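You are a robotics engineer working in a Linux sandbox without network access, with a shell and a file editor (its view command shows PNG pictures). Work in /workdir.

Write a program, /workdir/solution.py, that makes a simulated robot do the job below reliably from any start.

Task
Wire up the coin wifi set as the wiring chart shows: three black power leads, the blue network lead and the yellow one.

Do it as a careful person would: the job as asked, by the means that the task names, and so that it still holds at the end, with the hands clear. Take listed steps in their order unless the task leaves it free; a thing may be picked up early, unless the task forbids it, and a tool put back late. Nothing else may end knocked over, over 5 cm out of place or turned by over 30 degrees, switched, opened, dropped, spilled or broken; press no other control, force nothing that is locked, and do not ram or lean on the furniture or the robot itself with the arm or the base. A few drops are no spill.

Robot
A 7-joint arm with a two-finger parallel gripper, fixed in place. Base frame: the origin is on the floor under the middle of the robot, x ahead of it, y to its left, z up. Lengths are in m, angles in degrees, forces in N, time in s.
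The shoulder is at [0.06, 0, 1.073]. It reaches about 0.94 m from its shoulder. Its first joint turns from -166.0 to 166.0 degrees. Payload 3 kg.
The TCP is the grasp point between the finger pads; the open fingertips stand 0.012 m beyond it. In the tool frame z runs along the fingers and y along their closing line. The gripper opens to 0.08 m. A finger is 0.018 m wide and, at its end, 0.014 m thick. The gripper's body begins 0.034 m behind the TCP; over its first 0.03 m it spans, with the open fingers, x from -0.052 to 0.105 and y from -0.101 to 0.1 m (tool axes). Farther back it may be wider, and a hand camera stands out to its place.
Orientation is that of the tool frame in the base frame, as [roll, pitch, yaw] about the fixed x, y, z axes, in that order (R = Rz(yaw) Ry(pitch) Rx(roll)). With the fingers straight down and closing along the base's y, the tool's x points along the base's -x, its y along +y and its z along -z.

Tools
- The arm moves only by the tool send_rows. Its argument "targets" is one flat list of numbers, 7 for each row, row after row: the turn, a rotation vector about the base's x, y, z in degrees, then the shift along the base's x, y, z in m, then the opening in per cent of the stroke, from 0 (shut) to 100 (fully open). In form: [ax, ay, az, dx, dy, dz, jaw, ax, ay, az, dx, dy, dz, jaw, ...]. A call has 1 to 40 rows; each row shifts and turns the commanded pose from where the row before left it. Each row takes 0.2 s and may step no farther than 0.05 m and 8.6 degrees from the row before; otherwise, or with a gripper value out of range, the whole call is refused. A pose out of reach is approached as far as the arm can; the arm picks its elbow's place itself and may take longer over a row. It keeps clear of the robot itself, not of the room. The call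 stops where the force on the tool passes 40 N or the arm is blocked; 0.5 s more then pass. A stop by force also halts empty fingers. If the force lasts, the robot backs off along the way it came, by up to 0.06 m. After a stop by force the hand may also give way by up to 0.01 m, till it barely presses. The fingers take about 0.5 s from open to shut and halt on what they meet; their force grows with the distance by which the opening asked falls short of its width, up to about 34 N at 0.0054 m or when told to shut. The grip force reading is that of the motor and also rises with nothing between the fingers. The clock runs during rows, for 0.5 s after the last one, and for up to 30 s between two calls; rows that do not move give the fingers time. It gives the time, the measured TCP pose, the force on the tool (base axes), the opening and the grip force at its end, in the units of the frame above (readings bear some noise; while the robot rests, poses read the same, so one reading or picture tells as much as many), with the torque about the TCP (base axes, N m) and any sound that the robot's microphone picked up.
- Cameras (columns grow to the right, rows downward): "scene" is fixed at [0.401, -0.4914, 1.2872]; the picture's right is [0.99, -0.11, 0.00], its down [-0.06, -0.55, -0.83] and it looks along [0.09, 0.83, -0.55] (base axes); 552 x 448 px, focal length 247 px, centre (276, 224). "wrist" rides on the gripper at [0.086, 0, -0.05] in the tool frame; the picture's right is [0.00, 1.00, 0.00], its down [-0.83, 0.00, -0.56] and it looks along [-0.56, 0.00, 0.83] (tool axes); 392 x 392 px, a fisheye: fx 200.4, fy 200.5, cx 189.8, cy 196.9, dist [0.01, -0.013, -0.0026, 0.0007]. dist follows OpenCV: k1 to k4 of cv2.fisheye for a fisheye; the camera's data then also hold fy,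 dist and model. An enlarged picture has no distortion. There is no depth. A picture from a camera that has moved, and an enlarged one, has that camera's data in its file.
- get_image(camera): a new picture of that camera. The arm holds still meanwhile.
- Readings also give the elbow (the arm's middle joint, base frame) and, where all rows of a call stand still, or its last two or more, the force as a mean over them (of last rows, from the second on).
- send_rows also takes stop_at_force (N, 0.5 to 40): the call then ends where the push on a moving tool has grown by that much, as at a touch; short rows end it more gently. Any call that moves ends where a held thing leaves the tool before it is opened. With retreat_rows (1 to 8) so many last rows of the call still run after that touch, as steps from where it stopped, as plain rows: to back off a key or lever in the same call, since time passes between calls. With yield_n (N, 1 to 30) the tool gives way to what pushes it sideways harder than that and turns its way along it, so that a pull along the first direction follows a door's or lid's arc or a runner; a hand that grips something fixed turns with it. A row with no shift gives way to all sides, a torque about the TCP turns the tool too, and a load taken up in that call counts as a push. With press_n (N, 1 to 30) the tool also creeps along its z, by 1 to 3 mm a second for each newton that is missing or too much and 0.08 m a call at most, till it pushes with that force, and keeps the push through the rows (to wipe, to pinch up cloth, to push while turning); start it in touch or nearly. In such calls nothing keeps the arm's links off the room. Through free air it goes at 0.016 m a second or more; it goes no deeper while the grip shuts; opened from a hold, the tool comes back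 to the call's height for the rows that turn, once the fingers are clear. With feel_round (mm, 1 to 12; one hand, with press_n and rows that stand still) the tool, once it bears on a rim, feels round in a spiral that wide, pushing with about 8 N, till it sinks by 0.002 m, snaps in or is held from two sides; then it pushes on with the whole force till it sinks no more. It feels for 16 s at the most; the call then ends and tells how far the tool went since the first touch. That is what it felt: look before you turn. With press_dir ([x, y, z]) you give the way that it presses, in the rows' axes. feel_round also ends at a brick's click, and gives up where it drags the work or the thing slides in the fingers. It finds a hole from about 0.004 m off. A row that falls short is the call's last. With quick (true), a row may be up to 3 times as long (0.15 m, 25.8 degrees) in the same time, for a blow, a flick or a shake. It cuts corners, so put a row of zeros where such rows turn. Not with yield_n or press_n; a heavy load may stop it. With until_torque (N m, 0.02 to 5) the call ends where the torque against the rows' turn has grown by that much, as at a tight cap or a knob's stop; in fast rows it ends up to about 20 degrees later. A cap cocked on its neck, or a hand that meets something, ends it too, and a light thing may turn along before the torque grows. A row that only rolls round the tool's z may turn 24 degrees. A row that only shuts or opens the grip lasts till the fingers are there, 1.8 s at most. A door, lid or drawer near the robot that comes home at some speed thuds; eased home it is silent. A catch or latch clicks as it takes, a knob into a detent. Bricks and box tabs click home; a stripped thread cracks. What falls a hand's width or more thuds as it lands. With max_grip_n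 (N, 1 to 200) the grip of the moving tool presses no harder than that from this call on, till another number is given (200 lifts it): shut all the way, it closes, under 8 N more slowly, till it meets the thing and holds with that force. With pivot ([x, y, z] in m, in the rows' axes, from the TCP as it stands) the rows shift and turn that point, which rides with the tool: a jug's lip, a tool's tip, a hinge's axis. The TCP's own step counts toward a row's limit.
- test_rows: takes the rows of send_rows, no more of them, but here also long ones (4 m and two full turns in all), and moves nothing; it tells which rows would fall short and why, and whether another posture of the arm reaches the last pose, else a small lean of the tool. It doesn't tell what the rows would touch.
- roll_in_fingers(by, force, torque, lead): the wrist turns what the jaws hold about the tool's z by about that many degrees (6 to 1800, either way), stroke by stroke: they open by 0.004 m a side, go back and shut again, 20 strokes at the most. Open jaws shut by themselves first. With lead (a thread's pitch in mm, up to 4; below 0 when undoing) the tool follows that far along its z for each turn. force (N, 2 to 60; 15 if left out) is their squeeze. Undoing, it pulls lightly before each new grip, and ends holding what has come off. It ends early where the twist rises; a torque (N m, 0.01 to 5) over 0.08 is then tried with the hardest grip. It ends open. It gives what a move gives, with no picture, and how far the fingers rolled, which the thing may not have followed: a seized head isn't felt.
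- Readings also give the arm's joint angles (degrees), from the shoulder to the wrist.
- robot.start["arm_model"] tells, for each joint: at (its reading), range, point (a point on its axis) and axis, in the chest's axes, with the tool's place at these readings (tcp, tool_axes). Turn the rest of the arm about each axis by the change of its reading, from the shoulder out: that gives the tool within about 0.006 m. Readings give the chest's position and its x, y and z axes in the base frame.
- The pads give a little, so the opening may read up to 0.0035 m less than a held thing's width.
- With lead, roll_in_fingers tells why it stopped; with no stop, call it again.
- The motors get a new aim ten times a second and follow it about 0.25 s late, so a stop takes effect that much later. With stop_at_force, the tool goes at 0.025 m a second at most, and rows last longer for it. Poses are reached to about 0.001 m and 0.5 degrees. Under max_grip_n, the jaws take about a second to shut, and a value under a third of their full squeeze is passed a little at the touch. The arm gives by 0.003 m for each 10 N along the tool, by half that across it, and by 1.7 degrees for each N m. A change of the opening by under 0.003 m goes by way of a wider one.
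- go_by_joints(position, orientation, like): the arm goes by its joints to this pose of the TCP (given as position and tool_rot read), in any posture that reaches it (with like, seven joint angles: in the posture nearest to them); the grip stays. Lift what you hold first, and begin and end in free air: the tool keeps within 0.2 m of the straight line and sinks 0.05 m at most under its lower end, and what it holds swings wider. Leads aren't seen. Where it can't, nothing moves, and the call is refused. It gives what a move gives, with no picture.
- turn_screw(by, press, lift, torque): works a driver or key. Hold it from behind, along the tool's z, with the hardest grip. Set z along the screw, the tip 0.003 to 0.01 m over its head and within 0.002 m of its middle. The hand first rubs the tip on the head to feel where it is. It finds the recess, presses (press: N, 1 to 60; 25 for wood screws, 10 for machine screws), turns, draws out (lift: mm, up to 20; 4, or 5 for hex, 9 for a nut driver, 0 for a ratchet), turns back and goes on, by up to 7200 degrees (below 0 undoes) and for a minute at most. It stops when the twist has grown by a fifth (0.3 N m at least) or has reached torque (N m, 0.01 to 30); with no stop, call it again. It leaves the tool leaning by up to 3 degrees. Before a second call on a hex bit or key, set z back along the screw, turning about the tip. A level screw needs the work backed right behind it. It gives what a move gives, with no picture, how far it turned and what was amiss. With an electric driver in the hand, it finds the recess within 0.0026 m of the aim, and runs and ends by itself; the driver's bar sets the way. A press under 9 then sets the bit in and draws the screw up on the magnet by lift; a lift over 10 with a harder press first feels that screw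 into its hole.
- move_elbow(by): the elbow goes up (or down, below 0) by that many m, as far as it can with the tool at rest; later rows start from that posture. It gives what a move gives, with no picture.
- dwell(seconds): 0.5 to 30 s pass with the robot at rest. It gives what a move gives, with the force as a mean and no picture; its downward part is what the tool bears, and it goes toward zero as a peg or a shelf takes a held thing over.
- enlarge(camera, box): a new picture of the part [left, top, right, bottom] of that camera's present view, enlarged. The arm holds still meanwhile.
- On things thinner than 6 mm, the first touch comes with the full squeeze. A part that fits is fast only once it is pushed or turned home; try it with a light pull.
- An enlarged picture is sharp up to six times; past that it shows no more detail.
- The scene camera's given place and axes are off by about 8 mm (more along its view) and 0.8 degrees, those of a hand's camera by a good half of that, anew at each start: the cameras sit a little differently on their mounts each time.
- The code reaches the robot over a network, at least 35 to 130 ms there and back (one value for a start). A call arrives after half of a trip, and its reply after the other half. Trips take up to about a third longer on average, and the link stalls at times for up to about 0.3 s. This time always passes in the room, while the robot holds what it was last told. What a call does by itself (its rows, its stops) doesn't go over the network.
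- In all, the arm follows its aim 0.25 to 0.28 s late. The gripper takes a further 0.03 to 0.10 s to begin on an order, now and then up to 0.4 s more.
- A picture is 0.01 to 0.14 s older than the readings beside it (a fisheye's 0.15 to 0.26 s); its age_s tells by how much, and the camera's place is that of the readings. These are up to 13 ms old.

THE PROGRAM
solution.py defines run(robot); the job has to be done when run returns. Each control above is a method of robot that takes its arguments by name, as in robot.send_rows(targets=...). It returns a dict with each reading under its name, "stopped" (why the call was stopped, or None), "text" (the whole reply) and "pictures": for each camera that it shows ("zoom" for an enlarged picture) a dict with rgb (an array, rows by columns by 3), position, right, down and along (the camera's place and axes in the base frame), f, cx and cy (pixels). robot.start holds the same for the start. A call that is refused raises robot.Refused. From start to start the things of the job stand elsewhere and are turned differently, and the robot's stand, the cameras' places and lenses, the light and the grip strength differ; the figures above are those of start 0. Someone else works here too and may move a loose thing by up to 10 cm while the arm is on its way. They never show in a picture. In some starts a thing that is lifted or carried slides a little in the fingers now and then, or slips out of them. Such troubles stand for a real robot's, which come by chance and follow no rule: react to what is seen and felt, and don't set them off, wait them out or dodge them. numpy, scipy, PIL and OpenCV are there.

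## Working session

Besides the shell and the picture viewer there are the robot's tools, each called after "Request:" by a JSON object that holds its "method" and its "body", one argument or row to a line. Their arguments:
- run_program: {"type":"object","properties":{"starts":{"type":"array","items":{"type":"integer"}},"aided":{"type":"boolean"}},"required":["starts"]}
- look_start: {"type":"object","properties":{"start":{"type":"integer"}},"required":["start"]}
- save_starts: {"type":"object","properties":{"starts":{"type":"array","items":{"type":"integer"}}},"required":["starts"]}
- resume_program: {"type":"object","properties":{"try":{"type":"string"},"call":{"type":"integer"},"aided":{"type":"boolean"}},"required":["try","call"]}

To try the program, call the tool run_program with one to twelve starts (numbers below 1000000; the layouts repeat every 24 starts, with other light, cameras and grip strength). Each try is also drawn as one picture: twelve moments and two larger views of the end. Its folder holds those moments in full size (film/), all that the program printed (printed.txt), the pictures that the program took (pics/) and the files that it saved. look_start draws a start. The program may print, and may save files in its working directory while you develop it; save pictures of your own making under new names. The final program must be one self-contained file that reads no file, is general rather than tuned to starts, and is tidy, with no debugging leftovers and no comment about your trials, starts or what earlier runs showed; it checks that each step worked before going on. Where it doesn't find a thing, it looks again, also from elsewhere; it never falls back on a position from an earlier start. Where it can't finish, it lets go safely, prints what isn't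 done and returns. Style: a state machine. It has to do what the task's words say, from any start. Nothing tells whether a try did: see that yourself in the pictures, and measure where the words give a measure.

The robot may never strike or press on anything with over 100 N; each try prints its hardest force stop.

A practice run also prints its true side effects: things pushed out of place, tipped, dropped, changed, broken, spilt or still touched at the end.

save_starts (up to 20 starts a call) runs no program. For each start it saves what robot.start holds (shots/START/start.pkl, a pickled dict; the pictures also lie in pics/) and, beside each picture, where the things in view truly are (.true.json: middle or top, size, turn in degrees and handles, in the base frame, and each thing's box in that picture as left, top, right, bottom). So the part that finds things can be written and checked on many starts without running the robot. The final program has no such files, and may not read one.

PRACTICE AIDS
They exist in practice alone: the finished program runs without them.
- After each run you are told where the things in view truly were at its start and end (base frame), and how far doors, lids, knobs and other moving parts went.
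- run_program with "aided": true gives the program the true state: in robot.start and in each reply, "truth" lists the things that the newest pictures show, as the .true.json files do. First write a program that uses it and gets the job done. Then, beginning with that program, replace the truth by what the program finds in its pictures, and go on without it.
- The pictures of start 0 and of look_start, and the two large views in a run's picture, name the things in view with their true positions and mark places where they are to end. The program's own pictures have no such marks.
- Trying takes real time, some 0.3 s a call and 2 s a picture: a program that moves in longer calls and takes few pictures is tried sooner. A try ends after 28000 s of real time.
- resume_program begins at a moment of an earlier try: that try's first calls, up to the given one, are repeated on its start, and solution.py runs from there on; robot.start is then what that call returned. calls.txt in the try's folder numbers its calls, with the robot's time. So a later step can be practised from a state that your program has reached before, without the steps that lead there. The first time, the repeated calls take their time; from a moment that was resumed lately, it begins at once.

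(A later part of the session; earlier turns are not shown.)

```bash
cd /workdir; sed -n 1,300p src/h_job.py
```

```text
# ---------------------------------------------------------------- the job

# The wiring chart: the two sockets of each lead, by its colour.
CHART = {"black": [("hub 24 V", "aerial 24 V"), ("hub 9 V", "modem 9 V"), ("hub 5 V", "timer 5 V")],
         "blue": [("modem LAN", "timer NET IN")], "yellow": [("timer NET OUT", "aerial LAN")]}
TRIES = 20                  # for each lead
HOME = -0.0135              # a plug's middle when it is fully in
CARRY_Z = 0.06
TIPPING_Z = 0.0205          # the TCP's height when it takes a network plug that lies on its side by its upper edge
AHEAD = np.array([1.0, 0.0, 0.0])
LEANS = [(0, 0), (5, 0), (9, 0), (13, 0), (14, 8), (16, 12), (20, 14)]      # pitch and roll of the hand at ever farther sockets
SEATED_GRIP = np.array([0.004, 0, -0.007])      # from the TCP to the middle of a plug that is gripped in its socket

# Camera place and hand pitch for a look over the whole table.
LOOKOUTS = [((-0.15, 0.12, 0.45), -26), ((-0.21, 0.19, 0.45), -19), ((-0.19, 0.05, 0.45), -21)]

# Camera place, hand angles and devices for the pictures that fix the row and the camera's mount.
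SURVEY = [((-0.20, 0.33, 0.17), (0, 15, 0), ("modem", "hub")), ((-0.15, 0.28, 0.19), (40, -15, 0), ("modem",)),
          ((-0.15, 0.28, 0.17), (-45, 0, 10), ("hub",)), ((-0.17, 0.10, 0.12), (0, 20, -15), ("hub", "timer")),
          ((-0.17, -0.06, 0.22), (30, -15, 0), ("timer",)), ((-0.17, -0.10, 0.15), (-25, 10, 15), ("timer", "aerial"))]


def seated(colour, socket):
    return Plug(colour, socket_place(socket) + HOME * AHEAD, 0, 1.0)


def shut_in(plug, socket):
    """Whether a plug in the socket would hang over this one."""
    return plug.p[0] > -0.1 and abs(plug.p[1] - SOCKETS[socket][1]) < 0.035


class Step:
    """One thing to do with a lead: the state that begins it, the plug, its mate and where the plug is to go."""

    def __init__(self, cost, state, plug, mate, grasp, socket=None):
        self.cost, self.state, self.plug, self.mate, self.grasp, self.socket = cost, state, plug, mate, grasp, socket
        self.fold = fold([plug])            # what the cable swings about
        self.askew = False                  # whether a network plug turned out not to lie flat
        self.stroke = None                  # the way and the widening of the fingers when they brush
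        self.line = None                    # the course of a lead that is pinched
        self.landing = None                 # where the mate is to lie if the lead is hoisted
        self.shunned = np.zeros((0, 2))     # places that the plug has to keep away from


class Job:
    """A state machine: each state is a method that returns the next one, or None at the end."""

    def __init__(self, robot):
        self.arm, self.pairing = Arm(robot), Pairing()
        self.plugged, self.loose = {}, []           # plugs by their socket, and those on the table
        self.doubtful, self.felt = [], set()        # sockets to be checked by touch, and those that were
        self.failures, self.pinches = [], []        # plugs that could not be taken, and spots that were pinched
        self.brushed, self.unplugged = [], []       # plugs that were brushed free, and sockets that were emptied again
        self.tipping = 1                            # the side to which the next plug is tipped over
        self.tries, self.idle_looks = {wire: 0 for wires in CHART.values() for wire in wires}, 0
        self.sheet = self.step = self.held = None

    # ------------------------------------------------ helpers

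    def room(self):
        return Room(self.plugged.values())

    def plugs(self):
        return [*self.plugged.values(), *self.loose]

    def pairs(self, colour):
        """The two plugs of each lead of a colour; None stands for one that isn't seen."""
        if colour == "black":
            return self.pairing.pairs()
        return [([plug for plug in self.plugs() if plug.colour == colour] + [None, None])[:2]]

    def mate(self, plug):
        return next((a if b is plug else b for a, b in self.pairs(plug.colour) if plug in (a, b)), None)

    def empty(self, wire):
        return [socket for socket in wire if socket not in self.plugged]

    def pose_at(self, socket, held=SEATED_GRIP):
        """The hand's place and angles with a plug in the socket: upright, or leaning towards the shoulder to reach it."""
        p = socket_place(socket) + HOME * AHEAD
        side = np.sign(p[1] - self.arm.frame.local(SHOULDER)[1]) * (SOCKETS[socket][0] == "power")
        for pitch, roll in LEANS:
            angles = np.array([0, pitch, side * roll], float)
            if self.arm.reaches(p - SEATED_GRIP, angles):
                break
        return p - turn(AHEAD, angles[2]) @ held, angles

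    def pitch_at(self, socket):
        return self.pose_at(socket)[1][1]

    def plan_grasp(self, plug, pitch=0.0):
        grasp = plan_grasp(self.sheet, relief(self.sheet, plug, self.plugs()), self.room(), self.arm, plug, pitch)
        if grasp:
            grasp.cost += REMEDY_COST * sum(old.offset(plug) < 0.01 for old in self.failures)
        return grasp

    def plan_pinch(self, plug, mate):
        """A step that moves a plug by its cable, pinched as near to the plug as the fingers have room; or None."""
        line, heights = course(self.sheet, plug, mate, self.plugs()), relief(self.sheet, plug, self.plugs())
        colour, room, best = (plug or mate).colour, self.room(), None
        for k in range(int((PLUG_LENGTH + 0.018) / STRIDE), min(len(line) - 4, int(0.75 * CABLE_LENGTH[colour] / STRIDE))):
            cost = 15 * (k * STRIDE - PLUG_LENGTH) + 3 * sum(np.linalg.norm(line[k] - old) < 0.02 for old in self.pinches)
            if not best or PINCH_COST[KIND[colour]] + cost < best.grasp.cost:
                grasp = pinch_at(self.sheet, heights, room, self.arm, colour, line[k], bearing(line[k - 3] - line[k + 3]))
                if grasp:
                    grasp.cost += cost
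                    best = Step(0.9, self.pinch, plug or Plug(colour, np.r_[line[8], PLUG_Z], 0), mate, grasp)
                    best.line = line
        return best

    def plan_brush(self, plug, mate):
        """A step that wipes other cables away from a network plug; or None."""
        if plug and plug.kind == "net":
            plan = plan_brush(self.sheet, relief(self.sheet, plug, self.plugs()), self.room(), self.arm, plug)
            if plan:
                step = Step(0.8, self.brush, plug, mate, plan[0])
                step.stroke = plan[1:]
                step.grasp.cost += 2.5 * sum(old.offset(plug) < 0.03 for old in self.brushed)
                return step
        return None

    def plan_landing(self, step, plug, pivot, radius, margin=0.06, reach=0.72):
        """Where a plug is best laid down in this step, out of the way of the leads that come before its own."""
        shunned = [step.shunned]
        for colour in itertools.takewhile(plug.colour.__ne__, CHART):
            for a, b in filter(self.empty, CHART[colour]):
                shunned += [np.linspace(stub(a), stub(b), 20) - [out, 0] for out in (0.02, 0.06, 0.1)]
        tethers = [(self.arm.frame.local(SHOULDER), reach)]
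        if step.mate in self.plugged.values():
            tethers.append((step.mate.p, CABLE_LENGTH[plug.colour] - 0.02))
        others = [p for p in self.loose if p is not step.plug and (p is not step.mate or plug is step.plug)]
        heights = relief(self.sheet, step.plug, self.plugs())
        return plan_landing(self.sheet, heights, plug, pivot, radius, margin, tethers, others, np.vstack(shunned))

    def plan_hoist(self, step):
        """The step, made to lift the whole lead by its plug and lay it out afresh."""
        length, wires = CABLE_LENGTH[step.plug.colour], CHART[step.plug.colour]
        other = next(b if a == step.socket else a for a, b in wires if step.socket in (a, b))
        near = Plug(step.plug.colour, np.r_[stub(other), PLUG_Z], 0)
        pivot, margin = stub(step.socket) - [0.06, 0], 0.12 if near.kind == "power" else 0.08
        step.landing = self.plan_landing(step, near, pivot, 0.82 * length, margin, min(1.15 - length, 0.72))
        step.cost = 0.1 * (step.grasp.cost - step.landing.score)
        return step

    def plan_unplug(self, plug, mate):
        socket = next(name for name, inside in self.plugged.items() if inside is plug)
        grasp = Grasp(7 + 3 * self.unplugged.count(socket), *self.pose_at(socket), 2 * HALF_WIDTH[plug.kind] + 0.01)
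        return Step(0, self.unplug, plug, mate, grasp, socket)

    def travel(self, p, angles, height=0.085, arch=0.0, step=0.035, **options):
        arm = self.arm
        angles = np.r_[arm.wrist_yaw(p, angles[0]), angles[1:]]
        for _ in range(3):
            stops = self.room().route((arm.p, arm.angles), (p, angles), arm.opening, height, arch)
            if arm.send(arm.rows(stops, step), **options) or arm.stopped:
                break
            arm.move(np.r_[min(arm.p[0], -0.1), arm.p[1], max(arm.p[2], 0.13)], stop_at_force=5)
            if arm.p[2] > 0.08:
                arm.relax()
        return not arm.stopped and np.linalg.norm(arm.p - p) < 0.01

    def carry_to(self, p, yaw, **options):
        """Take what is held there in an arch, so that its cable swings over the other leads."""
        angles, arch = (yaw, self.step.grasp.angles[1], 0), 0.2 * CABLE_LENGTH[self.step.plug.colour]
        return self.travel(p, angles, CARRY_Z, arch, 0.02, **options)

    def point_camera(self, place, angles):
        self.travel(np.array(place) - hand_axes(*angles) @ CAMERA, angles)
        if self.arm.p[2] > 0.3:
            self.arm.relax()
        return self.arm.look()

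    def close_up(self, grasp):
        """A sheet of the table round a grasp, seen from just above it."""
        arm, room, angles = self.arm, self.room(), np.array([grasp.angles[0], 0, 0])
        arm.opening = grasp.opening
        for ahead in (0.045, 0.02, 0.0):
            p = np.r_[(grasp.p + ahead * heading(angles[0]))[:2], 0.085]
            if room.lowest(p, angles, arm.opening) < 0.07:
                break
        self.travel(p, angles)
        view = arm.zoom(arm.look(), np.r_[grasp.p[:2], PLUG_Z] + block(-0.05, 0.05, 0.05, 0) @ turn(UP, angles[0]).T)
        return Sheet([view], arm.frame, grasp.p[:2] - 0.07, grasp.p[:2] + 0.07, 0.0004)

    def come_down(self, grasp):
        """Lower the open fingers into a grasp; False if something is in the way."""
        arm, above = self.arm, grasp.p + 0.014 * UP
        arm.opening, angles = grasp.opening, np.r_[arm.wrist_yaw(above, grasp.angles[0]), grasp.angles[1:]]
        if not (self.travel(above + 0.012 * UP, angles, height=0.07) and arm.settle(above, angles)):
            return False
        if abs(arm.angles - angles).max() > 3:
            return False
        if arm.move(grasp.p, angles, step=0.0012, stop_at_force=3) and np.linalg.norm(grasp.p - arm.p) > 0.0006:
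            arm.move(grasp.p, angles, stop_at_force=3)
        reached = arm.p[2] < grasp.top
        if reached and (arm.stopped or arm.force[2] > 2):
            arm.move(arm.p + 0.0007 * UP)
        return reached

    def shut_on_plug(self):
        """Shut lightly, and squeeze only if the plug alone is between the fingers."""
        arm, step = self.arm, self.step
        arm.grip(0, 8)
        widest = 0.0132 if step.plug.kind == "power" else 0.0162 if step.grasp.cost > 1 else 0.019
        if 0.009 < arm.gap < widest:
            arm.grip(0)
        step.askew = step.plug.kind == "net" and not 0.0126 < arm.gap < 0.0158
        return 0.009 < arm.gap < widest

    def shed(self):
        """Tip the held plug's tail down, so that a cable that lies across it slides off."""
        arm, sign = self.arm, -1 if self.step.grasp.backwards else 1
        p = np.r_[min(arm.p[0], -0.1), arm.p[1], 0.12]
        for pitch in (55, 40, 25):
            angles = (arm.angles[0], sign * pitch, 0)
            if arm.reaches(p, angles) and self.room().lowest(p, angles, arm.gap) < p[2] - 0.01:
                self.travel(p, angles, CARRY_Z, step=0.015)
                return arm.rest(1.0)

    def holding(self):
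        return self.arm.gap > 0.007

    def let_go(self, opening):
        """Open so far, rise clear of the devices and open fully, so that nothing rides along."""
        arm = self.arm
        arm.grip(opening)
        arm.move(np.r_[arm.p[:2], max(arm.p[2], 0.075)], step=0.012)
        arm.grip(STROKE)

    # ------------------------------------------------ finding things

    def find_devices(self):
        arm = self.arm
        views = [View(picture) for picture in arm.reply["pictures"].values()]
        arm.move(np.r_[arm.p[:2], 1.1])
        for way in (45, 0, -45, 90, -90, None):
            row, misfit = find_row(views)
            if misfit < 0.7:
                arm.move(row.world([-0.2, 0.1, 0.35]), (row.yaw, 0, 0))
                row, misfit = find_row([arm.look()])
                if misfit < 0.45:
                    arm.work_in(row)
                    return self.survey
            if way is not None:
                arm.move(0.4 * heading(way) + 1.15 * UP, (way, 15, 0))
                views = [arm.look()]
        print("The coin wifi set was not found.")
        return self.finish

    def survey(self):
        arm, sightings = self.arm, []
        for nearer in (0.0, 0.02, -0.02):
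            for place, angles, devices in SURVEY:
                wide = self.point_camera(place + nearer * UP, angles)
                for device in devices:
                    expected = {name: socket_place(name) for name in SOCKETS if name.startswith(device)}
                    view = arm.zoom(wide, np.vstack([p + block(0, 0, 0.025, 0.02) for p in expected.values()]))
                    sightings += [(view, *found) for found in find_sockets(view, arm.frame, expected, 0.025).items()]
            if len(sightings) >= 10:
                row, arm.mount, miss = adjust(sightings, arm.frame)
                arm.work_in(row)
                if len({name.split()[0] for (_, name, _), m in zip(sightings, miss) if m < 0.6}) >= 3 and np.median(miss) < 0.5:
                    return self.scan
        print("The sockets were not found.")
        return self.finish

    def scan(self):
        """Look over the whole table, from another place each time that a look has led to nothing."""
        arm, (place, pitch) = self.arm, LOOKOUTS[self.idle_looks % len(LOOKOUTS)]
        wide = self.point_camera(place, (0, pitch, 0))
        tiles = [arm.zoom(wide, [x, y, 0] + block(-0.11, 0.11, 0.116, 0))
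                 for y in place[1] + 0.216 * np.arange(-2, 3) for x in (-0.225, -0.08)]
        self.sheet = Sheet(tiles, arm.frame, (TABLE_EDGE - 0.01, place[1] - 0.54), (0.005, place[1] + 0.54), 0.0006)
        pops, arm.heard = arm.heard.count("pop"), ""
        if pops:
            self.felt.clear()
        bare = [socket for socket, plug in self.plugged.items()
                if socket not in self.felt and fit_plug(self.sheet, plug, 0.006, 6).score < 0.05]
        self.doubtful = list(self.plugged) if pops > len(bare) else bare
        return self.check_socket if self.doubtful else self.sort_out

    def sort_out(self):
        """Find the loose plugs, and which of the black ones belong together."""
        self.loose = []
        for colour, wires in CHART.items():
            taken = [plug for plug in self.plugged.values() if plug.colour == colour]
            if len(taken) < 2 * len(wires):
                self.loose += find_plugs(self.sheet, colour, 2 * len(wires) - len(taken), taken)
        if any(map(self.empty, CHART["black"])):
            self.pairing.update(self.sheet, self.plugs())
        return self.choose

    # ------------------------------------------------ deciding

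    def choose(self):
        """Go on with the first colour that is open; only if a second look brings no way to do so, turn to a later one."""
        colours = [c for c, wires in CHART.items() if any(self.empty(w) and self.tries[w] < TRIES for w in wires)]
        for colour in colours if self.idle_looks else colours[:1]:
```

```bash
cd /workdir; sed -n 300,600p src/h_job.py
```

```text
        for colour in colours if self.idle_looks else colours[:1]:
            steps = [(step, wire) for pair, wire in self.share_out(colour) for step in self.steps(pair, wire)]
            if steps:
                self.step, wire = min(steps, key=lambda option: option[0].cost)
                self.tries[wire], self.idle_looks = self.tries[wire] + 1, 0
                return self.step.state
        self.idle_looks += 1
        return self.scan if colours and self.idle_looks < len(LOOKOUTS) else self.finish

    def share_out(self, colour):
        """Give each lead of a colour the two sockets that it reaches with the least dragging."""
        def misfit(pair, wire):
            inside = {socket for socket, plug in self.plugged.items() if plug in pair}
            ends = [plug for plug in pair if plug in self.loose]
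            if inside or not ends:
                return 10 * len(inside - set(wire))
            near, far = sorted(Leg(ends, socket).pull for socket in wire)
            return 3 * near + far

        pairs = self.pairs(colour)
        return zip(pairs, min(itertools.permutations(CHART[colour]), key=lambda wires: sum(map(misfit, pairs, wires))))

    def steps(self, pair, wire):
        """The ways to bring one lead on: to plug in one of its ends, or else to bring one into the open."""
        if self.tries[wire] >= TRIES:
            return []
        ends = [(plug, mate) for plug, mate in (pair, pair[::-1]) if plug in self.loose or mate and not plug and self.idle_looks]
        unplugs = [self.plan_unplug(plug, mate) for plug, mate in (pair, pair[::-1]) if plug in self.plugged.values()]
        for step in unplugs:
            if step.socket not in wire:
                step.cost, step.socket = -1, None
                return [step]
        if not (ends and self.empty(wire)):
            return []
        grasps = {plug: self.plan_grasp(plug) for plug, _ in ends if plug}
        limit = max(REMEDY_COST, min((grasp.cost for grasp in grasps.values() if grasp), default=np.inf))
        if limit > REMEDY_COST:
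            remedies = [plan(*end) for plan in (self.plan_brush, self.plan_pinch) for end in ends] + unplugs
            remedies = [step for step in remedies if step and step.grasp.cost < limit]
            if remedies:
                step = min(remedies, key=lambda step: step.grasp.cost)
                return [self.plan_hoist(step) if step.socket else step]
        steps = []
        for (plug, mate), socket in itertools.product(ends, self.empty(wire)):
            if grasps.get(plug) and grasps[plug].cost <= limit and (mate or self.idle_looks):
                pitch = self.pitch_at(socket)
                grasp = self.plan_grasp(plug, pitch) if pitch else None
                if not grasp or grasp.cost > limit + 1:
                    grasp = grasps[plug]
                cost = 0.15 * grasp.cost + 0.7 * (grasp.angles[1] < pitch) + self.harm(plug, mate, socket)
                step = Step(cost, self.make_way, plug, mate, grasp, socket)
                stuck = not mate or mate in grasps and mate.p[0] > -0.1 and (
                    not grasps[mate] or grasps[mate].cost > 8 or shut_in(mate, socket))
                steps.append(self.plan_hoist(step) if stuck else step)
        return steps

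    def harm(self, plug, mate, socket):
        """How much plugging this in would cover or drag the plugs that are still loose."""
        leg = Leg([p for p in (plug, mate) if p in self.loose], socket)
        cost = sum(leg.covers(p) * (1.5 if p.colour == plug.colour else 0.4) for p in self.loose if p is not plug)
        cost += sum(0.5 * leg.covers(p, 0.27) for p in self.loose if p.colour == plug.colour and p not in (plug, mate))
        if mate in self.loose:
            cost += 0.5 + 15 * leg.pull + 0.5 * (leg.swing(plug) > leg.swing(mate)) - 5 * (plug.p[0] - mate.p[0])
            cost -= 5 * (leg.fold[0] < TABLE_EDGE - 0.04)       # a lead that hangs over the edge may slide off
        return cost

    def make_way(self):
        """First lay a plug of another lead aside, if the next step would leave that lead with no end to take it by."""
        step = self.step
        for colour in CHART:
            for pair in self.pairs(colour):
                ends = sorted((plug for plug in pair if plug in self.loose), key=lambda plug: plug.p[0])
                if step.plug in pair or not any(shut_in(plug, step.socket) for plug in ends):
                    continue
                grasps = {plug: grasp for plug in ends for grasp in [self.plan_grasp(plug)] if grasp and grasp.cost < 8}
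                if grasps and all(shut_in(plug, step.socket) for plug in grasps):
                    plug = min(grasps, key=lambda plug: grasps[plug].cost)
                    self.step = Step(0, None, plug, self.mate(plug), grasps[plug])
                    self.step.shunned = Leg([step.plug], step.socket).line
                    return self.approach
        return self.approach

    # ------------------------------------------------ bringing a plug into the open

    def brush(self):
        """Come down astride the plug, and wipe whatever lies round it away with the fingertips."""
        arm, step, (way, widen) = self.arm, self.step, self.step.stroke
        self.brushed.append(step.plug)
        self.failures = [old for old in self.failures if old.offset(step.plug) > 0.01]
        if self.come_down(step.grasp):
            arm.press(-UP, 2.5, 4)
            arm.send(np.tile(np.r_[0, 0, 0, way / 12], (12, 1)), widen, press_n=2.5, press_dir=[0, 0, -1])
        self.let_go(arm.opening)
        return self.scan

    def pinch(self):
        """Look at the cable from close by, and pinch it lightly."""
        arm, step = self.arm, self.step
        self.pinches.append(step.grasp.p[:2])
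        sheet, flip = self.close_up(step.grasp), 180 * step.grasp.backwards
        xy, yaw = fit_cable(sheet, step.plug.colour, step.grasp.p[:2], step.grasp.angles[0] - flip)
        grasp = pinch_at(sheet, relief(sheet, None, []), self.room(), arm, step.plug.colour, xy, yaw)
        if not grasp:
            return self.choose
        step.grasp = grasp
        if self.come_down(grasp):
            arm.grip(0.002)
            if 0.0024 < arm.gap < 0.005:
                return self.shift
        self.let_go(0.016)
        return self.scan

    def shift(self):
        """Draw the plug out backwards and up, and lay it on a free place."""
        arm, step, line = self.arm, self.step, self.step.line
        k = np.linalg.norm(line - arm.p[:2], axis=1).argmin()
        ahead, pivot, yaw = k * STRIDE - PLUG_LENGTH / 2, line[:k + 60][-1], arm.angles[0] - 180 * step.grasp.backwards
        laid = self.plan_landing(step, step.plug, pivot, ahead + np.linalg.norm(line[k] - pivot))
        height, angles = 0.04 + 0.9 * min(ahead, 0.3), (laid.yaw + 180 * step.grasp.backwards, 0, 0)
        end = laid.p - ahead * heading(laid.yaw) + 0.011 * UP
        top = np.r_[(laid.p - min(ahead, 0.05) * heading(laid.yaw))[:2], height]
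        back = arm.p - 0.035 * heading(yaw) + 0.035 * UP
        back[0] = min(back[0], max(arm.p[0], -0.11))
        done = (arm.move(back, step=0.005, stop_at_force=5) and self.travel(top, angles, height, step=0.01, stop_at_force=5)
                and self.room().free([(arm.p, arm.angles), (end, arm.angles)], arm.opening)
                and arm.move(end, step=0.01, stop_at_force=4))
        if not done:
            arm.move(np.r_[arm.p[:2], max(0.02, self.room().lowest(arm.p, arm.angles, 0.02))], step=0.01, stop_at_force=4)
        self.pairing.moved(step.plug, laid if done else None)
        self.let_go(0.016)
        return self.scan

    # ------------------------------------------------ moving a plug by its body

    def approach(self):
        """Look at the plug again from close by, and plan its grasp from that."""
        step, plug = self.step, self.step.plug
        sheet = self.close_up(step.grasp)
        seen = fit_plug(sheet, plug, 0.011, 12)
        if seen.score < 0.3 or seen.offset(plug) > 0.013:
            self.failures.append(plug)
            return self.scan
        others = [Plug(p.colour, p.p + seen.p - plug.p, p.yaw) for p in self.plugs() if p is not plug]
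        grasp = plan_grasp(sheet, relief(sheet, seen, [seen, *others]), self.room(), self.arm, seen, step.grasp.angles[1])
        if not grasp or grasp.cost > max(step.grasp.cost + 3, REMEDY_COST):
            self.failures.append(plug)
            return self.choose
        plug.p, plug.yaw, step.grasp = seen.p, seen.yaw, grasp
        return self.take

    def take(self):
        arm, step, plug = self.arm, self.step, self.step.plug
        self.pairing.moved(plug, plug)
        if not (self.come_down(step.grasp) and self.shut_on_plug()):
            self.failures.append(plug)
        else:
            if step.askew and arm.gap < 0.0126:
                arm.grip(0.02)
                arm.move(np.r_[arm.p[:2], TIPPING_Z], step=0.003)
                arm.grip(0)
            self.held = np.array([(plug.p - arm.p) @ heading(plug.yaw), 0, (plug.p[2] - arm.p[2]) / heading(arm.angles[2])[0]])
            arm.move(np.r_[arm.p[:2], 0.035], step=0.006)
            if lies_across(self.sheet, relief(self.sheet, plug, self.plugs()), plug, -0.09, -0.012):
                self.shed()
            if not self.holding():
                self.failures.append(plug)
            elif step.askew:
                return self.lay_down
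            elif step.grasp.backwards or not step.socket or step.grasp.angles[1] < self.pitch_at(step.socket):
                return self.lay_down
            else:
                return self.hoist if step.landing else self.carry
        self.let_go(step.grasp.opening)
        return self.scan

    def unplug(self):
        """Draw a plug out of its socket, since that is the wrong one or since its mate can't be reached."""
        arm, step, self.held = self.arm, self.step, SEATED_GRIP
        socket = self.plan_unplug(step.plug, step.mate).socket
        self.unplugged.append(socket)
        if not (self.come_down(step.grasp) and self.shut_on_plug()):
            self.let_go(step.grasp.opening)
            return self.scan
        del self.plugged[socket]
        arm.move(np.r_[-0.05, arm.p[1:]], step=0.002)
        arm.heard = arm.heard.replace("pop", "", 1)
        return self.hoist if step.landing else self.lay_down

    def hoist(self):
        """Lift the plug until its whole lead hangs free, and trail that out so that the mate lies flat on a free place."""
        arm, step, length = self.arm, self.step, CABLE_LENGTH[self.step.plug.colour]
        landing, height = step.landing or self.plan_hoist(step).landing, length + 0.06
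        foot, end = np.array([-0.17, np.clip(arm.p[1], -0.2, 0.3), 0.14]), landing.p - 0.8 * length * heading(landing.yaw)
        end = np.array([min(end[0], -0.12), end[1], 0.55 * height])
        yaw = wrap(landing.yaw + 180)
        if not (self.carry_to(foot, yaw) and arm.move(np.r_[foot[:2], height], stop_at_force=5) and self.holding()):
            arm.move(foot, step=0.02)
            return self.lay_down
        arm.move(np.r_[(landing.p + 0.06 * heading(yaw))[:2], height], step=0.012)
        arm.rest(3.0)
        arm.move(end, step=0.012)
        self.pairing.moved(step.mate, landing)
        step.fold = (landing.p + end)[:2] / 2
        return self.carry if self.holding() else self.lay_down

    def carry(self):
        arm, (before, angles) = self.arm, self.pose_at(self.step.socket, self.held + 0.02 * AHEAD)
        if self.carry_to(np.r_[-0.075, before[1], CARRY_Z], 0):
            if arm.move(before, angles, step=0.008) and arm.settle(before, angles) and self.holding():
                return self.insert
        return self.lay_down

    def insert(self):
        """Push the plug in, feeling for the hole if need be, until it snaps home."""
        arm, snaps = self.arm, self.arm.heard.count("snap")
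        arm.move(arm.p + 0.027 * AHEAD, step=0.0015, stop_at_force=16)
        for spiral in (4, 7):
            if arm.heard.count("snap") == snaps and self.holding():
                arm.press(AHEAD, 18, 10, feel_round=spiral)
        return self.try_hold if arm.heard.count("snap") > snaps else self.withdraw

    def try_hold(self):
        """A plug that is home stands a light pull."""
        arm, step, x = self.arm, self.step, self.arm.p[0]
        arm.press(-AHEAD, 3, 5)
        if arm.p[0] < x - 0.005 or not self.holding():
            return self.withdraw
        arm.move(arm.p + 0.008 * AHEAD, step=0.001, stop_at_force=14)
        self.plugged[step.socket] = seated(step.plug.colour, step.socket)
        self.pairing.moved(step.plug, self.plugged[step.socket])
        self.let_go(2 * HALF_WIDTH[step.plug.kind] + 0.008)
        return self.check_socket if self.doubtful else self.scan

    def withdraw(self):
        self.arm.move(np.r_[-0.05, self.arm.p[1:]], step=0.005)
        return self.lay_down

    def lay_down(self):
        """Put the plug on a free place, from where it can be taken afresh."""
        arm, step, plug, flip = self.arm, self.step, self.step.plug, 180 * self.step.grasp.backwards
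        if self.holding():
            plug.p = np.r_[arm.p[:2], PLUG_Z]
            laid = self.plan_landing(step, plug, step.fold, np.linalg.norm(plug.p[:2] - step.fold))
            self.carry_to(laid.p + 0.03 * UP, laid.yaw + flip)
        if self.holding() and step.askew:
            return self.tip_over
        if self.holding():
            arm.move(np.r_[arm.p[:2], PLUG_Z + 0.001 - self.held[2]], step=0.002, stop_at_force=3)
        self.pairing.moved(plug, Plug(plug.colour, np.r_[arm.p[:2], PLUG_Z], arm.angles[0] + flip) if self.holding() else None)
        self.let_go(0.024)
        return self.scan

    def tip_over(self):
        """Stand the plug on an edge with the hand rolled, and push it over onto its broad side."""
        arm, self.tipping = self.arm, -self.tipping
        side = min((self.tipping, -self.tipping), key=lambda side: self.room().lowest(arm.p, (arm.angles[0], 0, -25 * side), 0.02) > 0.03)
        angles = (arm.angles[0], 0, -25 * side)
        arm.move(arm.p, angles, spin=4)
        arm.move(np.r_[arm.p[:2], TIPPING_Z], angles, step=0.0012, stop_at_force=2.5)
        arm.grip(arm.gap + 0.005)
        arm.move(arm.p + 0.025 * heading(angles[0] + 90 * side) + 0.001 * UP, step=0.002, stop_at_force=5)
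        self.let_go(arm.opening)
        return self.scan

    def check_socket(self):
        """Feel for a plug that may have been pulled out, and push it home if it is there."""
        arm, plug, self.held = self.arm, self.plugged[self.doubtful.pop()], SEATED_GRIP
        step = self.step = self.plan_unplug(plug, self.mate(plug))
        self.felt.add(step.socket)
        del self.plugged[step.socket]
        reached = self.come_down(step.grasp)
        if reached and self.shut_on_plug():
            arm.move(arm.p + 0.01 * AHEAD, step=0.001, stop_at_force=14)
            return self.try_hold
        if not reached or self.holding():
            self.plugged[step.socket] = plug
        else:
            self.pairing.moved(plug, None)
        self.let_go(step.grasp.opening)
        return self.check_socket if self.doubtful else self.scan

    def finish(self):
        for colour, wires in CHART.items():
            for a, b in filter(self.empty, wires):
                print(f"Not done: the {colour} lead from {a} to {b}.")


def run(robot):
    state = Job(robot).find_devices
    while state:
        state = state()
```

```bash
cd /workdir; for d in runs/028*; do echo "$d $(grep SURVEYED $d/log.txt) $(grep FETCHED $d/log.txt | awk '{printf "%s:%.1f ", substr($2,1,1), $3*1000}')"; done; for s in 32 47; do grep -E 'FETCHED|TAUT|TOP|TRUTH' runs/028_start$s/log.txt | cut -c1-150 | tail -22; done
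```

```text
runs/028_start25 SURVEYED d y:14.2 y:16.7 y:11.4 y:11.5 y:11.3 b:14.5 b:16.8 b:11.5 b:16.8 b:14.3 
runs/028_start28 SURVEYED a y:14.3 y:17.7 y:11.6 y:11.5 y:11.5 b:14.3 
runs/028_start30 SURVEYED a y:14.1 y:14.5 y:17.6 y:11.3 y:11.6 b:14.1 b:17.8 b:14.6 b:18.1 b:17.2 
runs/028_start32 SURVEYED c y:14.5 y:11.3 y:11.0 y:11.3 y:11.6 b:14.3 b:11.5 
runs/028_start38 SURVEYED d y:14.1 b:14.2 b:17.8 b:16.5 b:11.2 b:17.2 
runs/028_start40 SURVEYED d y:14.2 y:14.2 b:14.2 b:17.9 b:11.3 b:11.4 b:11.3 
runs/028_start44 SURVEYED d y:14.5 y:16.6 y:11.8 y:11.7 y:11.7 b:14.6 b:11.7 b:17.7 
runs/028_start47 SURVEYED b y:11.3 y:14.6 y:11.3 y:11.3 y:17.4 b:14.3 b:17.8 b:11.5 b:14.1 b:11.1 
TRUTH down pic 95 [-235.4 -228.4   26.7] tilt 47 ext 47
TRUTH left pic 97 [-235.4 -225.4    8.7] tilt 90 ext 18
FETCHED yellow 0.0113
TAUT [-130.   -92.3  340.5] [340.3 348.9] [ 0.2  0.2 -1.4]
TOP True [-129.7  -91.   348.9] [-130.8  -50.    -0.3] [89.1, 27.8, -132.9, 140.7, 69.9, 84.3, 57.0]
TRUTH down pic 114 [-226.4 -267.4   25.7] tilt 48 ext 47
TRUTH left pic 116 [-224.4 -258.4    8.7] tilt 90 ext 18
FETCHED yellow 0.0116
TAUT [-130.   -98.5  339.8] [338.8 348.2] [ 0.2  0.1 -1.5]
TOP True [-130.   -97.   348.2] [-116.   -49.8   -0.1] [96.5, 15.0, -138.9, 133.3, 56.1, 85.6, 51.9]
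TRUTH down pic 133 [-157.4 -287.4   27.7] tilt 47 ext 47
TRUTH left pic 135 [-166.4 -286.4    8.7] tilt 90 ext 18
FETCHED blue 0.0143
TAUT [-130.  345.  521.] [522.  539.7] [ 0.1 -0.  -1.8]
TOP True [-128.2  346.2  539.7] [224.  -50.1  -0.1] [52.0, -33.7, -17.3, 139.6, -2.9, 23.2, -188.7]
TRUTH down pic 165 [-188.6  260.6  231.7] tilt 45 ext 46
TRUTH left pic 167 [-177.6  305.6    6.7] tilt 90 ext 15
FETCHED blue 0.0115
TAUT [-130.   335.5  520.1] [520.3 533.8] [ 0.2  0.1 -2.2]
TOP True [-129.5  336.3  533.8] [237.8 -49.9   0.1] [-96.3, 47.5, 134.6, 137.6, -27.8, 31.5, -185.8]
TRUTH down pic 184 [-187.6  200.6  269.7] tilt 44 ext 48
TRUTH left pic 186 [-142.6  194.6   10.7] tilt 85 ext 23
TRUTH down pic 165 [-236.6  111.8   23.7] tilt 46 ext 47
TRUTH left pic 167 [-236.6  123.2   10.7] tilt 80 ext 26
FETCHED blue 0.0178
TAUT [-130.   335.5  520.1] [521.  540.7] [ 0.2 -0.  -1.4]
TOP True [-129.1  339.4  540.7] [-121.7  -10.     0.1] [119.0, 53.1, -104.8, 68.5, 67.5, 109.6, 118.9]
TRUTH down pic 184 [-240.9   79.3   28.7] tilt 40 ext 50
TRUTH left pic 186 [-234.6   53.2   34.7] tilt 37 ext 50
FETCHED blue 0.0115
TAUT [-130.   336.9  520.2] [518.2 534.6] [ 0.  -0.2 -0.3]
TOP True [-129.   337.7  534.6] [235.3 -10.   -0.1] [29.9, 16.5, 46.8, 74.8, -7.5, 84.7, -205.7]
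TRUTH down pic 203 [-227.5  119.6   25.7] tilt 47 ext 47
TRUTH left pic 205 [-266.4   99.1    5.7] tilt 90 ext 12
FETCHED blue 0.0141
TAUT [-130.   336.9  520.2] [520.2 535.8] [ 0.1  0.  -0.7]
TOP True [-127.8  336.7  535.7] [235.6 -10.2   0.3] [27.6, 17.2, 49.8, 74.7, -8.9, 84.6, -205.5]
TRUTH down pic 222 [-226.   122.4   23.7] tilt 47 ext 46
TRUTH left pic 224 [-228.9  126.7    6.7] tilt 90 ext 15
FETCHED blue 0.0111
TAUT [-130.   336.6  520.2] [520.5 535.6] [-0.  -0.  -0.7]
TOP True [-129.9  335.7  535.4] [236.  -10.3   0.1] [23.6, 17.8, 54.8, 75.5, -10.2, 84.5, -204.9]
TRUTH down pic 241 [-255.    70.8   25.7] tilt 48 ext 47
TRUTH left pic 243 [-250.8  135.9    8.7] tilt 90 ext 17
```

```bash
cd /workdir; cat src/e_sheet.py; cat dev/sl.sh dev/lg.sh dev/build.sh dev/t18.py; ls runs/028_start25 runs/028_start25/pics | head -40
```

```text
# ---------------------------------------------------------------- the table seen from above

TABLE_EDGE = -0.30      # the table's front edge in the row frame
CABLE_Z, PLUG_Z = 0.002, 0.006


def over_wood(rgb, table, res):
    """A picture of the table divided by the bare wood's own colour and shading."""
    a = rgb.astype(np.float32) + 3
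    small = cv2.resize(np.dstack([a, table.astype(np.float32)]), None, fx=0.25, fy=0.25, interpolation=cv2.INTER_AREA)
    light, tint, wood = np.log(small[..., 1]), np.log(small[..., 1:3] / small[..., :1]), small[..., 3] > 0.99
    if wood.any():
        wood &= light > np.percentile(light[wood], 70) - 0.5
        wood &= abs(tint - np.median(tint[wood], axis=0)).max(2) < 0.10
    small *= (cv2.erode(wood.astype(np.float32), np.ones((3, 3))) + 1e-4 * wood)[..., None]
    small = cv2.GaussianBlur(small, (0, 0), 0.002 / res) + 0.02 * cv2.GaussianBlur(small, (0, 0), 0.008 / res)
    small += 1e-4 * small.mean((0, 1)) + 1e-12
    return a / cv2.resize(small[..., :3] / small[..., 3:], a.shape[1::-1])


class Sheet:
    """Enlarged pictures from one place, laid on the table in the row frame and sorted by colour."""

    def __init__(self, views, row, lo, hi, res):
        self.lo, self.res, self.eye = np.array(lo, float), res, row.local(views[0].p)
        self.shape = tuple(int(n) for n in np.ceil((np.array(hi) - lo) / res))
        x = self.lo[0] + np.arange(self.shape[0])[:, None] * res
        table = ((x > TABLE_EDGE + 0.003) & (x < -0.001)).astype(np.float32)
        total, weight = np.zeros(self.shape + (3,), np.float32), np.zeros(self.shape, np.float32)
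        for view in views:
            lens = np.array([[view.f, 0, view.cx - 0.5], [0, view.fy, view.cy - 0.5], [0, 0, 1]])
            H = lens @ view.R.T @ np.c_[row.R[:, 1] * res, row.R[:, 0] * res, row.world([*lo, CABLE_Z]) - view.p]
            fade = np.outer(*(ramp(np.minimum(np.arange(n), np.arange(n)[::-1]), 1, 25) for n in view.rgb.shape[:2]))
            rgb, inside = (cv2.warpPerspective(image, H, self.shape[::-1], flags=cv2.INTER_LINEAR | cv2.WARP_INVERSE_MAP)
                           for image in (view.rgb, fade.astype(np.float32)))
            inside *= table
            left, top, width, height = cv2.boundingRect((inside > 0).view(np.uint8))
            if min(width, height) > 24:
                part = np.s_[top:top + height, left:left + width]
                total[part] += inside[part][..., None] * over_wood(rgb[part], inside[part] > 0, res)
                weight[part] += inside[part]
        self.seen = (weight > 0).astype(np.float32)
        r, g, b = cv2.split((total + 1e-9) / (weight[..., None] + 1e-9))
        cool, warm = ramp(b / r, 1.7, 2.3), (r + g) / 2 - b
        blue, yellow = ramp(b - r, 0.1, 0.5) * cool, ramp(warm, 0.15, 0.55)
        dark, grey = ramp(g, 0.8, 0.45), ramp(b / r, 1.02, 1.22)
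        plain = 1 - np.maximum(cool, ramp(warm, 0.1, 0.3))
        black = np.maximum(dark * (0.35 + 0.65 * grey), ramp(b / r, 1.15, 1.3) * ramp(r, 0.9, 0.6)) * plain
        self.ink = {"black": black, "blue": blue, "yellow": yellow}
        self.signed = {name: (ink - 0.5) * self.seen for name, ink in self.ink.items()}
        self.metal = np.maximum(grey * ramp(b, 0.45, 0.7), ramp(np.minimum(r, b), 1.1, 1.3)) * (1 - yellow)
        self.by_blue = cv2.dilate(blue, self.disc(0.02))        # here shadows on the wood are tinted and look like things
        sheen = self.by_blue * ramp(cv2.erode(g, self.disc(0.0015)), 0.35, 0.45)
        self.thing = np.maximum(np.maximum(black, self.metal) * (1 - sheen), np.maximum(blue, yellow))

    def disc(self, size):
        return cv2.getStructuringElement(cv2.MORPH_ELLIPSE, (int(size / self.res) | 1,) * 2)

    def place(self, index):
        return self.lo + np.asarray(index) * self.res

    def flat(self, points):
        """Where points in the room show on the sheet (x, y)."""
        points = np.asarray(points, float)
        return self.eye[:2] + (points - self.eye)[..., :2] * (self.eye[2] - CABLE_Z) / (self.eye[2] - points[..., 2:])

    def lift(self, xy, z):
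        """The point at height z that shows at xy."""
        return np.r_[self.eye[:2] + (xy - self.eye[:2]) * (self.eye[2] - z) / (self.eye[2] - CABLE_Z), z]

    def at(self, layer, xy):
        """Values of a layer at a 2-D grid of places."""
        k = ((xy - self.lo) / self.res).astype(np.float32)
        return cv2.remap(layer, k[..., 1], k[..., 0], cv2.INTER_LINEAR)


# ---------------------------------------------------------------- plugs

def barrel(x0, r0, x1, r1):
    t = np.arange(12) * np.pi / 6
    return np.vstack([np.c_[np.full(12, x), r * np.cos(t), r * np.sin(t)] for x, r in ((x0, r0), (x1, r1))])


def block(x0, x1, y, z):
    return box_edges(x0, x1, -y, y, -z, z, n=2)


# Each kind's tip, body and boot about the plug's middle, with x towards the tip.
SHAPES = {
    "power": (barrel(0.0135, 0.0027, 0.022, 0.0025), barrel(-0.0135, 0.006, 0.0135, 0.006),
              barrel(-0.023, 0.003, -0.0135, 0.0044)),
    "net": (block(0.013, 0.025, 0.0058, 0.004), block(-0.013, 0.013, 0.0073, 0.0056),
            barrel(-0.023, 0.003, -0.013, 0.0044)),
}
KIND = {"black": "power", "blue": "net", "yellow": "net"}
HALF_WIDTH = {"power": 0.006, "net": 0.0075}


class Plug:
    """A plug's middle and the way that its tip points, in the row frame."""

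    def __init__(self, colour, p, yaw, score=0.0):
        self.colour, self.kind, self.p, self.yaw, self.score = colour, KIND[colour], np.array(p, float), wrap(yaw), score

    def parts(self):
        return [self.p + shape @ turn(UP, self.yaw).T for shape in SHAPES[self.kind]]

    def axis(self, back=0.013, ahead=0.013):
        return self.p + np.linspace(-back, ahead, 9)[:, None] * heading(self.yaw)

    def rear(self):
        return self.p - 0.023 * heading(self.yaw)

    def offset(self, other):
        """How far the ends of two plugs lie from each other."""
        return np.linalg.norm(self.axis() - other.axis(), axis=1).max()


def stencil(sheet, plug):
    """Masks of a plug's tip, its coloured part and the rim round it as the sheet shows them, along its own axes."""
    half = np.round(np.array([0.036, 0.019]) / sheet.res).astype(int)
    masks = []
    for part in plug.parts():
        k = (sheet.flat(part) - sheet.flat(plug.p)) @ turn(UP, plug.yaw)[:2, :2] / sheet.res + half
        fine = np.zeros(3 * (2 * half + 1), np.uint8)
        cv2.fillConvexPoly(fine, cv2.convexHull(np.round(3 * k[:, ::-1] + 1).astype(np.int32)), 1)
        masks.append(cv2.resize(fine.astype(np.float32), None, fx=1 / 3, fy=1 / 3, interpolation=cv2.INTER_AREA))
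    tip, body, boot = masks
    solid = np.maximum(body, boot)
    away = cv2.distanceTransform((np.maximum(solid, tip) < 0.5).astype(np.uint8), cv2.DIST_L2, 3) * sheet.res
    u, v = (np.indices(tip.shape) - half[:, None, None]) * sheet.res
    rim = (away < 0.0035) * (1 - np.maximum(solid, tip)) * (u > u[boot > 0.5].min() + 0.001)
    return tip * (1 - solid), solid, rim.astype(np.float32), u, v


def fit_plug(sheet, plug, reach=0.008, swing=18):
    """The plug moved to where its outline fits the sheet best, with a score from 0 to about 1."""
    for shift, angles in ((reach, np.arange(-swing, swing + 1, 6)), (0.003, np.arange(-4, 5, 1.0))):
        tip, solid, rim, u, v = stencil(sheet, plug)
        middle, n = sheet.flat(plug.p), int(shift / sheet.res)
        grid = (np.dstack(np.indices(np.add(tip.shape, 2 * n))) - np.array(tip.shape) // 2 - n) * sheet.res
        fits = []
        for angle in angles:
            xy = middle + grid @ turn(UP, plug.yaw + angle)[:2, :2].T
            fit = cv2.matchTemplate(sheet.at(sheet.signed[plug.colour], xy), solid - 0.9 * rim, cv2.TM_CCORR) / solid.sum()
            if plug.kind == "power":
                fit += 0.2 * cv2.matchTemplate(sheet.at(sheet.metal, xy), tip / tip.sum(), cv2.TM_CCORR)
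            fits.append(fit)
        fits = np.array(fits)
        weight = np.maximum(fits - fits.max() + 0.01, 0)
        a, i, j = ndimage.center_of_mass(weight)
        yaw = plug.yaw + np.interp(a, np.arange(len(angles)), angles)
        middle = middle + turn(UP, yaw)[:2, :2] @ (np.array([i, j]) - n) * sheet.res
        plug = Plug(plug.colour, sheet.lift(middle, plug.p[2]), yaw)
    xy = middle + np.dstack([u, v]) @ turn(UP, plug.yaw)[:2, :2].T
    colour, metal, seen = (sheet.at(layer, xy) for layer in (sheet.ink[plug.colour], sheet.metal, sheet.seen))

    def share(layer, mask):
        return float((layer * mask).sum() / ((mask * (0.2 + 0.8 * seen)).sum() + 1e-6))

    flanks = [share(colour, solid * (side * v > 0.003) * (end * u > 0)) for side in (-1, 1) for end in (-1, 1)]
    plug.score = (0.6 * share(colour, solid) + 0.4 * np.sort(flanks)[:2].mean() - 0.4 * share(colour, rim)
                  - 0.3 * share(colour, rim * (u > 0.014)) + 0.5 * min(share(metal, tip), 0.4)
                  - 0.6 * (1 - share(colour, solid * (u < -0.017))) - 0.1)
    return plug


def find_plugs(sheet, colour, count, taken=()):
    """Up to count loose plugs of a colour, the clearest first; taken are plugs already known."""
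    step = 0.002 / sheet.res
    ink = cv2.resize(sheet.ink[colour], None, fx=1 / step, fy=1 / step, interpolation=cv2.INTER_AREA)
    grid, width = (np.dstack(np.indices((17, 17))) - 8) * 0.002, HALF_WIDTH[KIND[colour]]
    best, way = np.zeros_like(ink), np.zeros_like(ink)
    for yaw in range(0, 180, 15):
        u, v = abs(grid @ turn(UP, yaw)[:2, :2]).transpose(2, 0, 1)
        core = ramp(u, 0.014, 0.012) * ramp(v, width + 0.0005, width - 0.0015)
        rim = ramp(u, 0.014, 0.012) * ramp(abs(v - width - 0.003), 0.003, 0.001)
        fit = cv2.filter2D(ink, -1, (core / core.sum() - 0.5 * rim / rim.sum()).astype(np.float32))
        way[fit > best], best = yaw, np.maximum(best, fit)
    peaks = np.argwhere((best == cv2.dilate(best, np.ones((5, 5)))) & (best > 0.4))
    fits = []
    for i, j in sorted(peaks, key=lambda k: -best[tuple(k)])[:2 * count + len(taken) + 4]:
        p = sheet.lift(sheet.place((np.array([i, j]) + 0.5) * step), PLUG_Z)
        fits += [fit_plug(sheet, Plug(colour, p, way[i, j] + flip)) for flip in (0, 180)]
    found = []
    for plug in sorted(fits, key=lambda f: -f.score):
        others = [sheet.flat(other.axis(0.02, 0.016)) for other in (*taken, *found)]
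        if plug.score > 0.35 and all(cKDTree(o).query(sheet.flat(plug.axis(0.008, 0.008)))[0].min() > 0.007 for o in others):
            found.append(plug)
    return found[:count]
#!/bin/bash
# short log: states only, plus unusual calls
for d in /workdir/runs/$1*; do echo "== $(basename $d)"; /workdir/dev/lg.sh $(basename $d) | python3 -c "
import sys,re
for l in sys.stdin:
    l=l.rstrip()
    if l.startswith('   '):
        if re.search(r'SHED|feel|pop|thud|limit|blocked|left|short|crack',l): print('   ',l.strip()[:170])
        continue
    if re.search(r'find_devices > survey|survey > scan|take > carry|finish',l): continue
    m=re.match(r'(\d+) (\S+) sort_out > choose (.*?) ?margin (\S+)(.*)',l)
    if m:
        if m[5].strip() or float(m[4])<8 and 'bla' in m[3]: print(m[1],'scan','margin',m[4],m[5])
        continue
    m=re.match(r'(\d+) \S+ carry > insert true held (\[.*?\]) tilt (\d+)',l)
    if m:
        h=[float(x) for x in m[2][1:-1].split()]
        if abs(int(m[3])-90)>5 or abs(h[1])>1 or not -1.5<h[0]<4.5: print(m[1],'held',h,m[3])
        continue
    if 'carry > insert' in l: continue
    print(re.sub(r' \d+s/\d+','',l).replace('approach > take ','').replace(' roll 0 z 13.2','')[:200])
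"; tail -1 $d/log.txt | cut -c1-30; done
#!/bin/bash
# full log without routine lines
sed -e 's/stopped in row \([0-9]*\): the force on the tool changed by as much as was asked; the commanded p/FS\1 /' -e "s/'stop_at_force'/saf/;s/'press_n'/press/;s/'feel_round'/feel/;s/'max_grip_n'/grip/;s/it sank and bears again, or is held from two sides; the commanded pose/sank/;s/| in \[.*\]\( margin\)/\1/" /workdir/runs/$1*/log.txt | grep -v -e 'insert > try_hold' -e 'try_hold > scan' -e 'make_way > app' -e 'grip: 200} .* 0.0[278][0-9]*  $'
#!/bin/bash
cd /workdir; cat src/*.py "$@" > solution.py; python3 -m py_compile solution.py
exec(open('/workdir/dev/lib.py').read())
r=Run(sys.argv[1]); ims=[]; a=sys.argv[2:]
calls=[x['call'] for x in r.rec]
if not a: a=calls
elif '-' in a[0]: lo,hi=map(int,a[0].split('-')); a=[c for c in calls if lo<=c<=hi]
for c in a:
    i=calls.index(int(c)); im=r.photo(i,.001 if len(a)<7 else .0015).copy(); cv2.putText(im,str(c),(5,20),0,.6,(255,0,0),2); ims.append(im)
save(tile(ims,1 if len(ims)<3 else 2 if len(ims)<7 else 3))
runs/028_start25:
calls.txt
film
film.png
log.txt
pics
printed.txt
solution.py

runs/028_start25/pics:
000_scene.json
000_scene.png
000_wrist.json
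000_wrist.png
005_wrist.json
005_wrist.png
009_wrist.json
009_wrist.png
010_zoom.json
010_zoom.png
011_zoom.json
011_zoom.png
014_wrist.json
014_wrist.png
015_zoom.json
015_zoom.png
019_wrist.json
019_wrist.png
020_zoom.json
020_zoom.png
023_wrist.json
023_wrist.png
024_zoom.json
024_zoom.png
025_zoom.json
025_zoom.png
029_wrist.json
029_wrist.png
030_zoom.json
030_zoom.png
```

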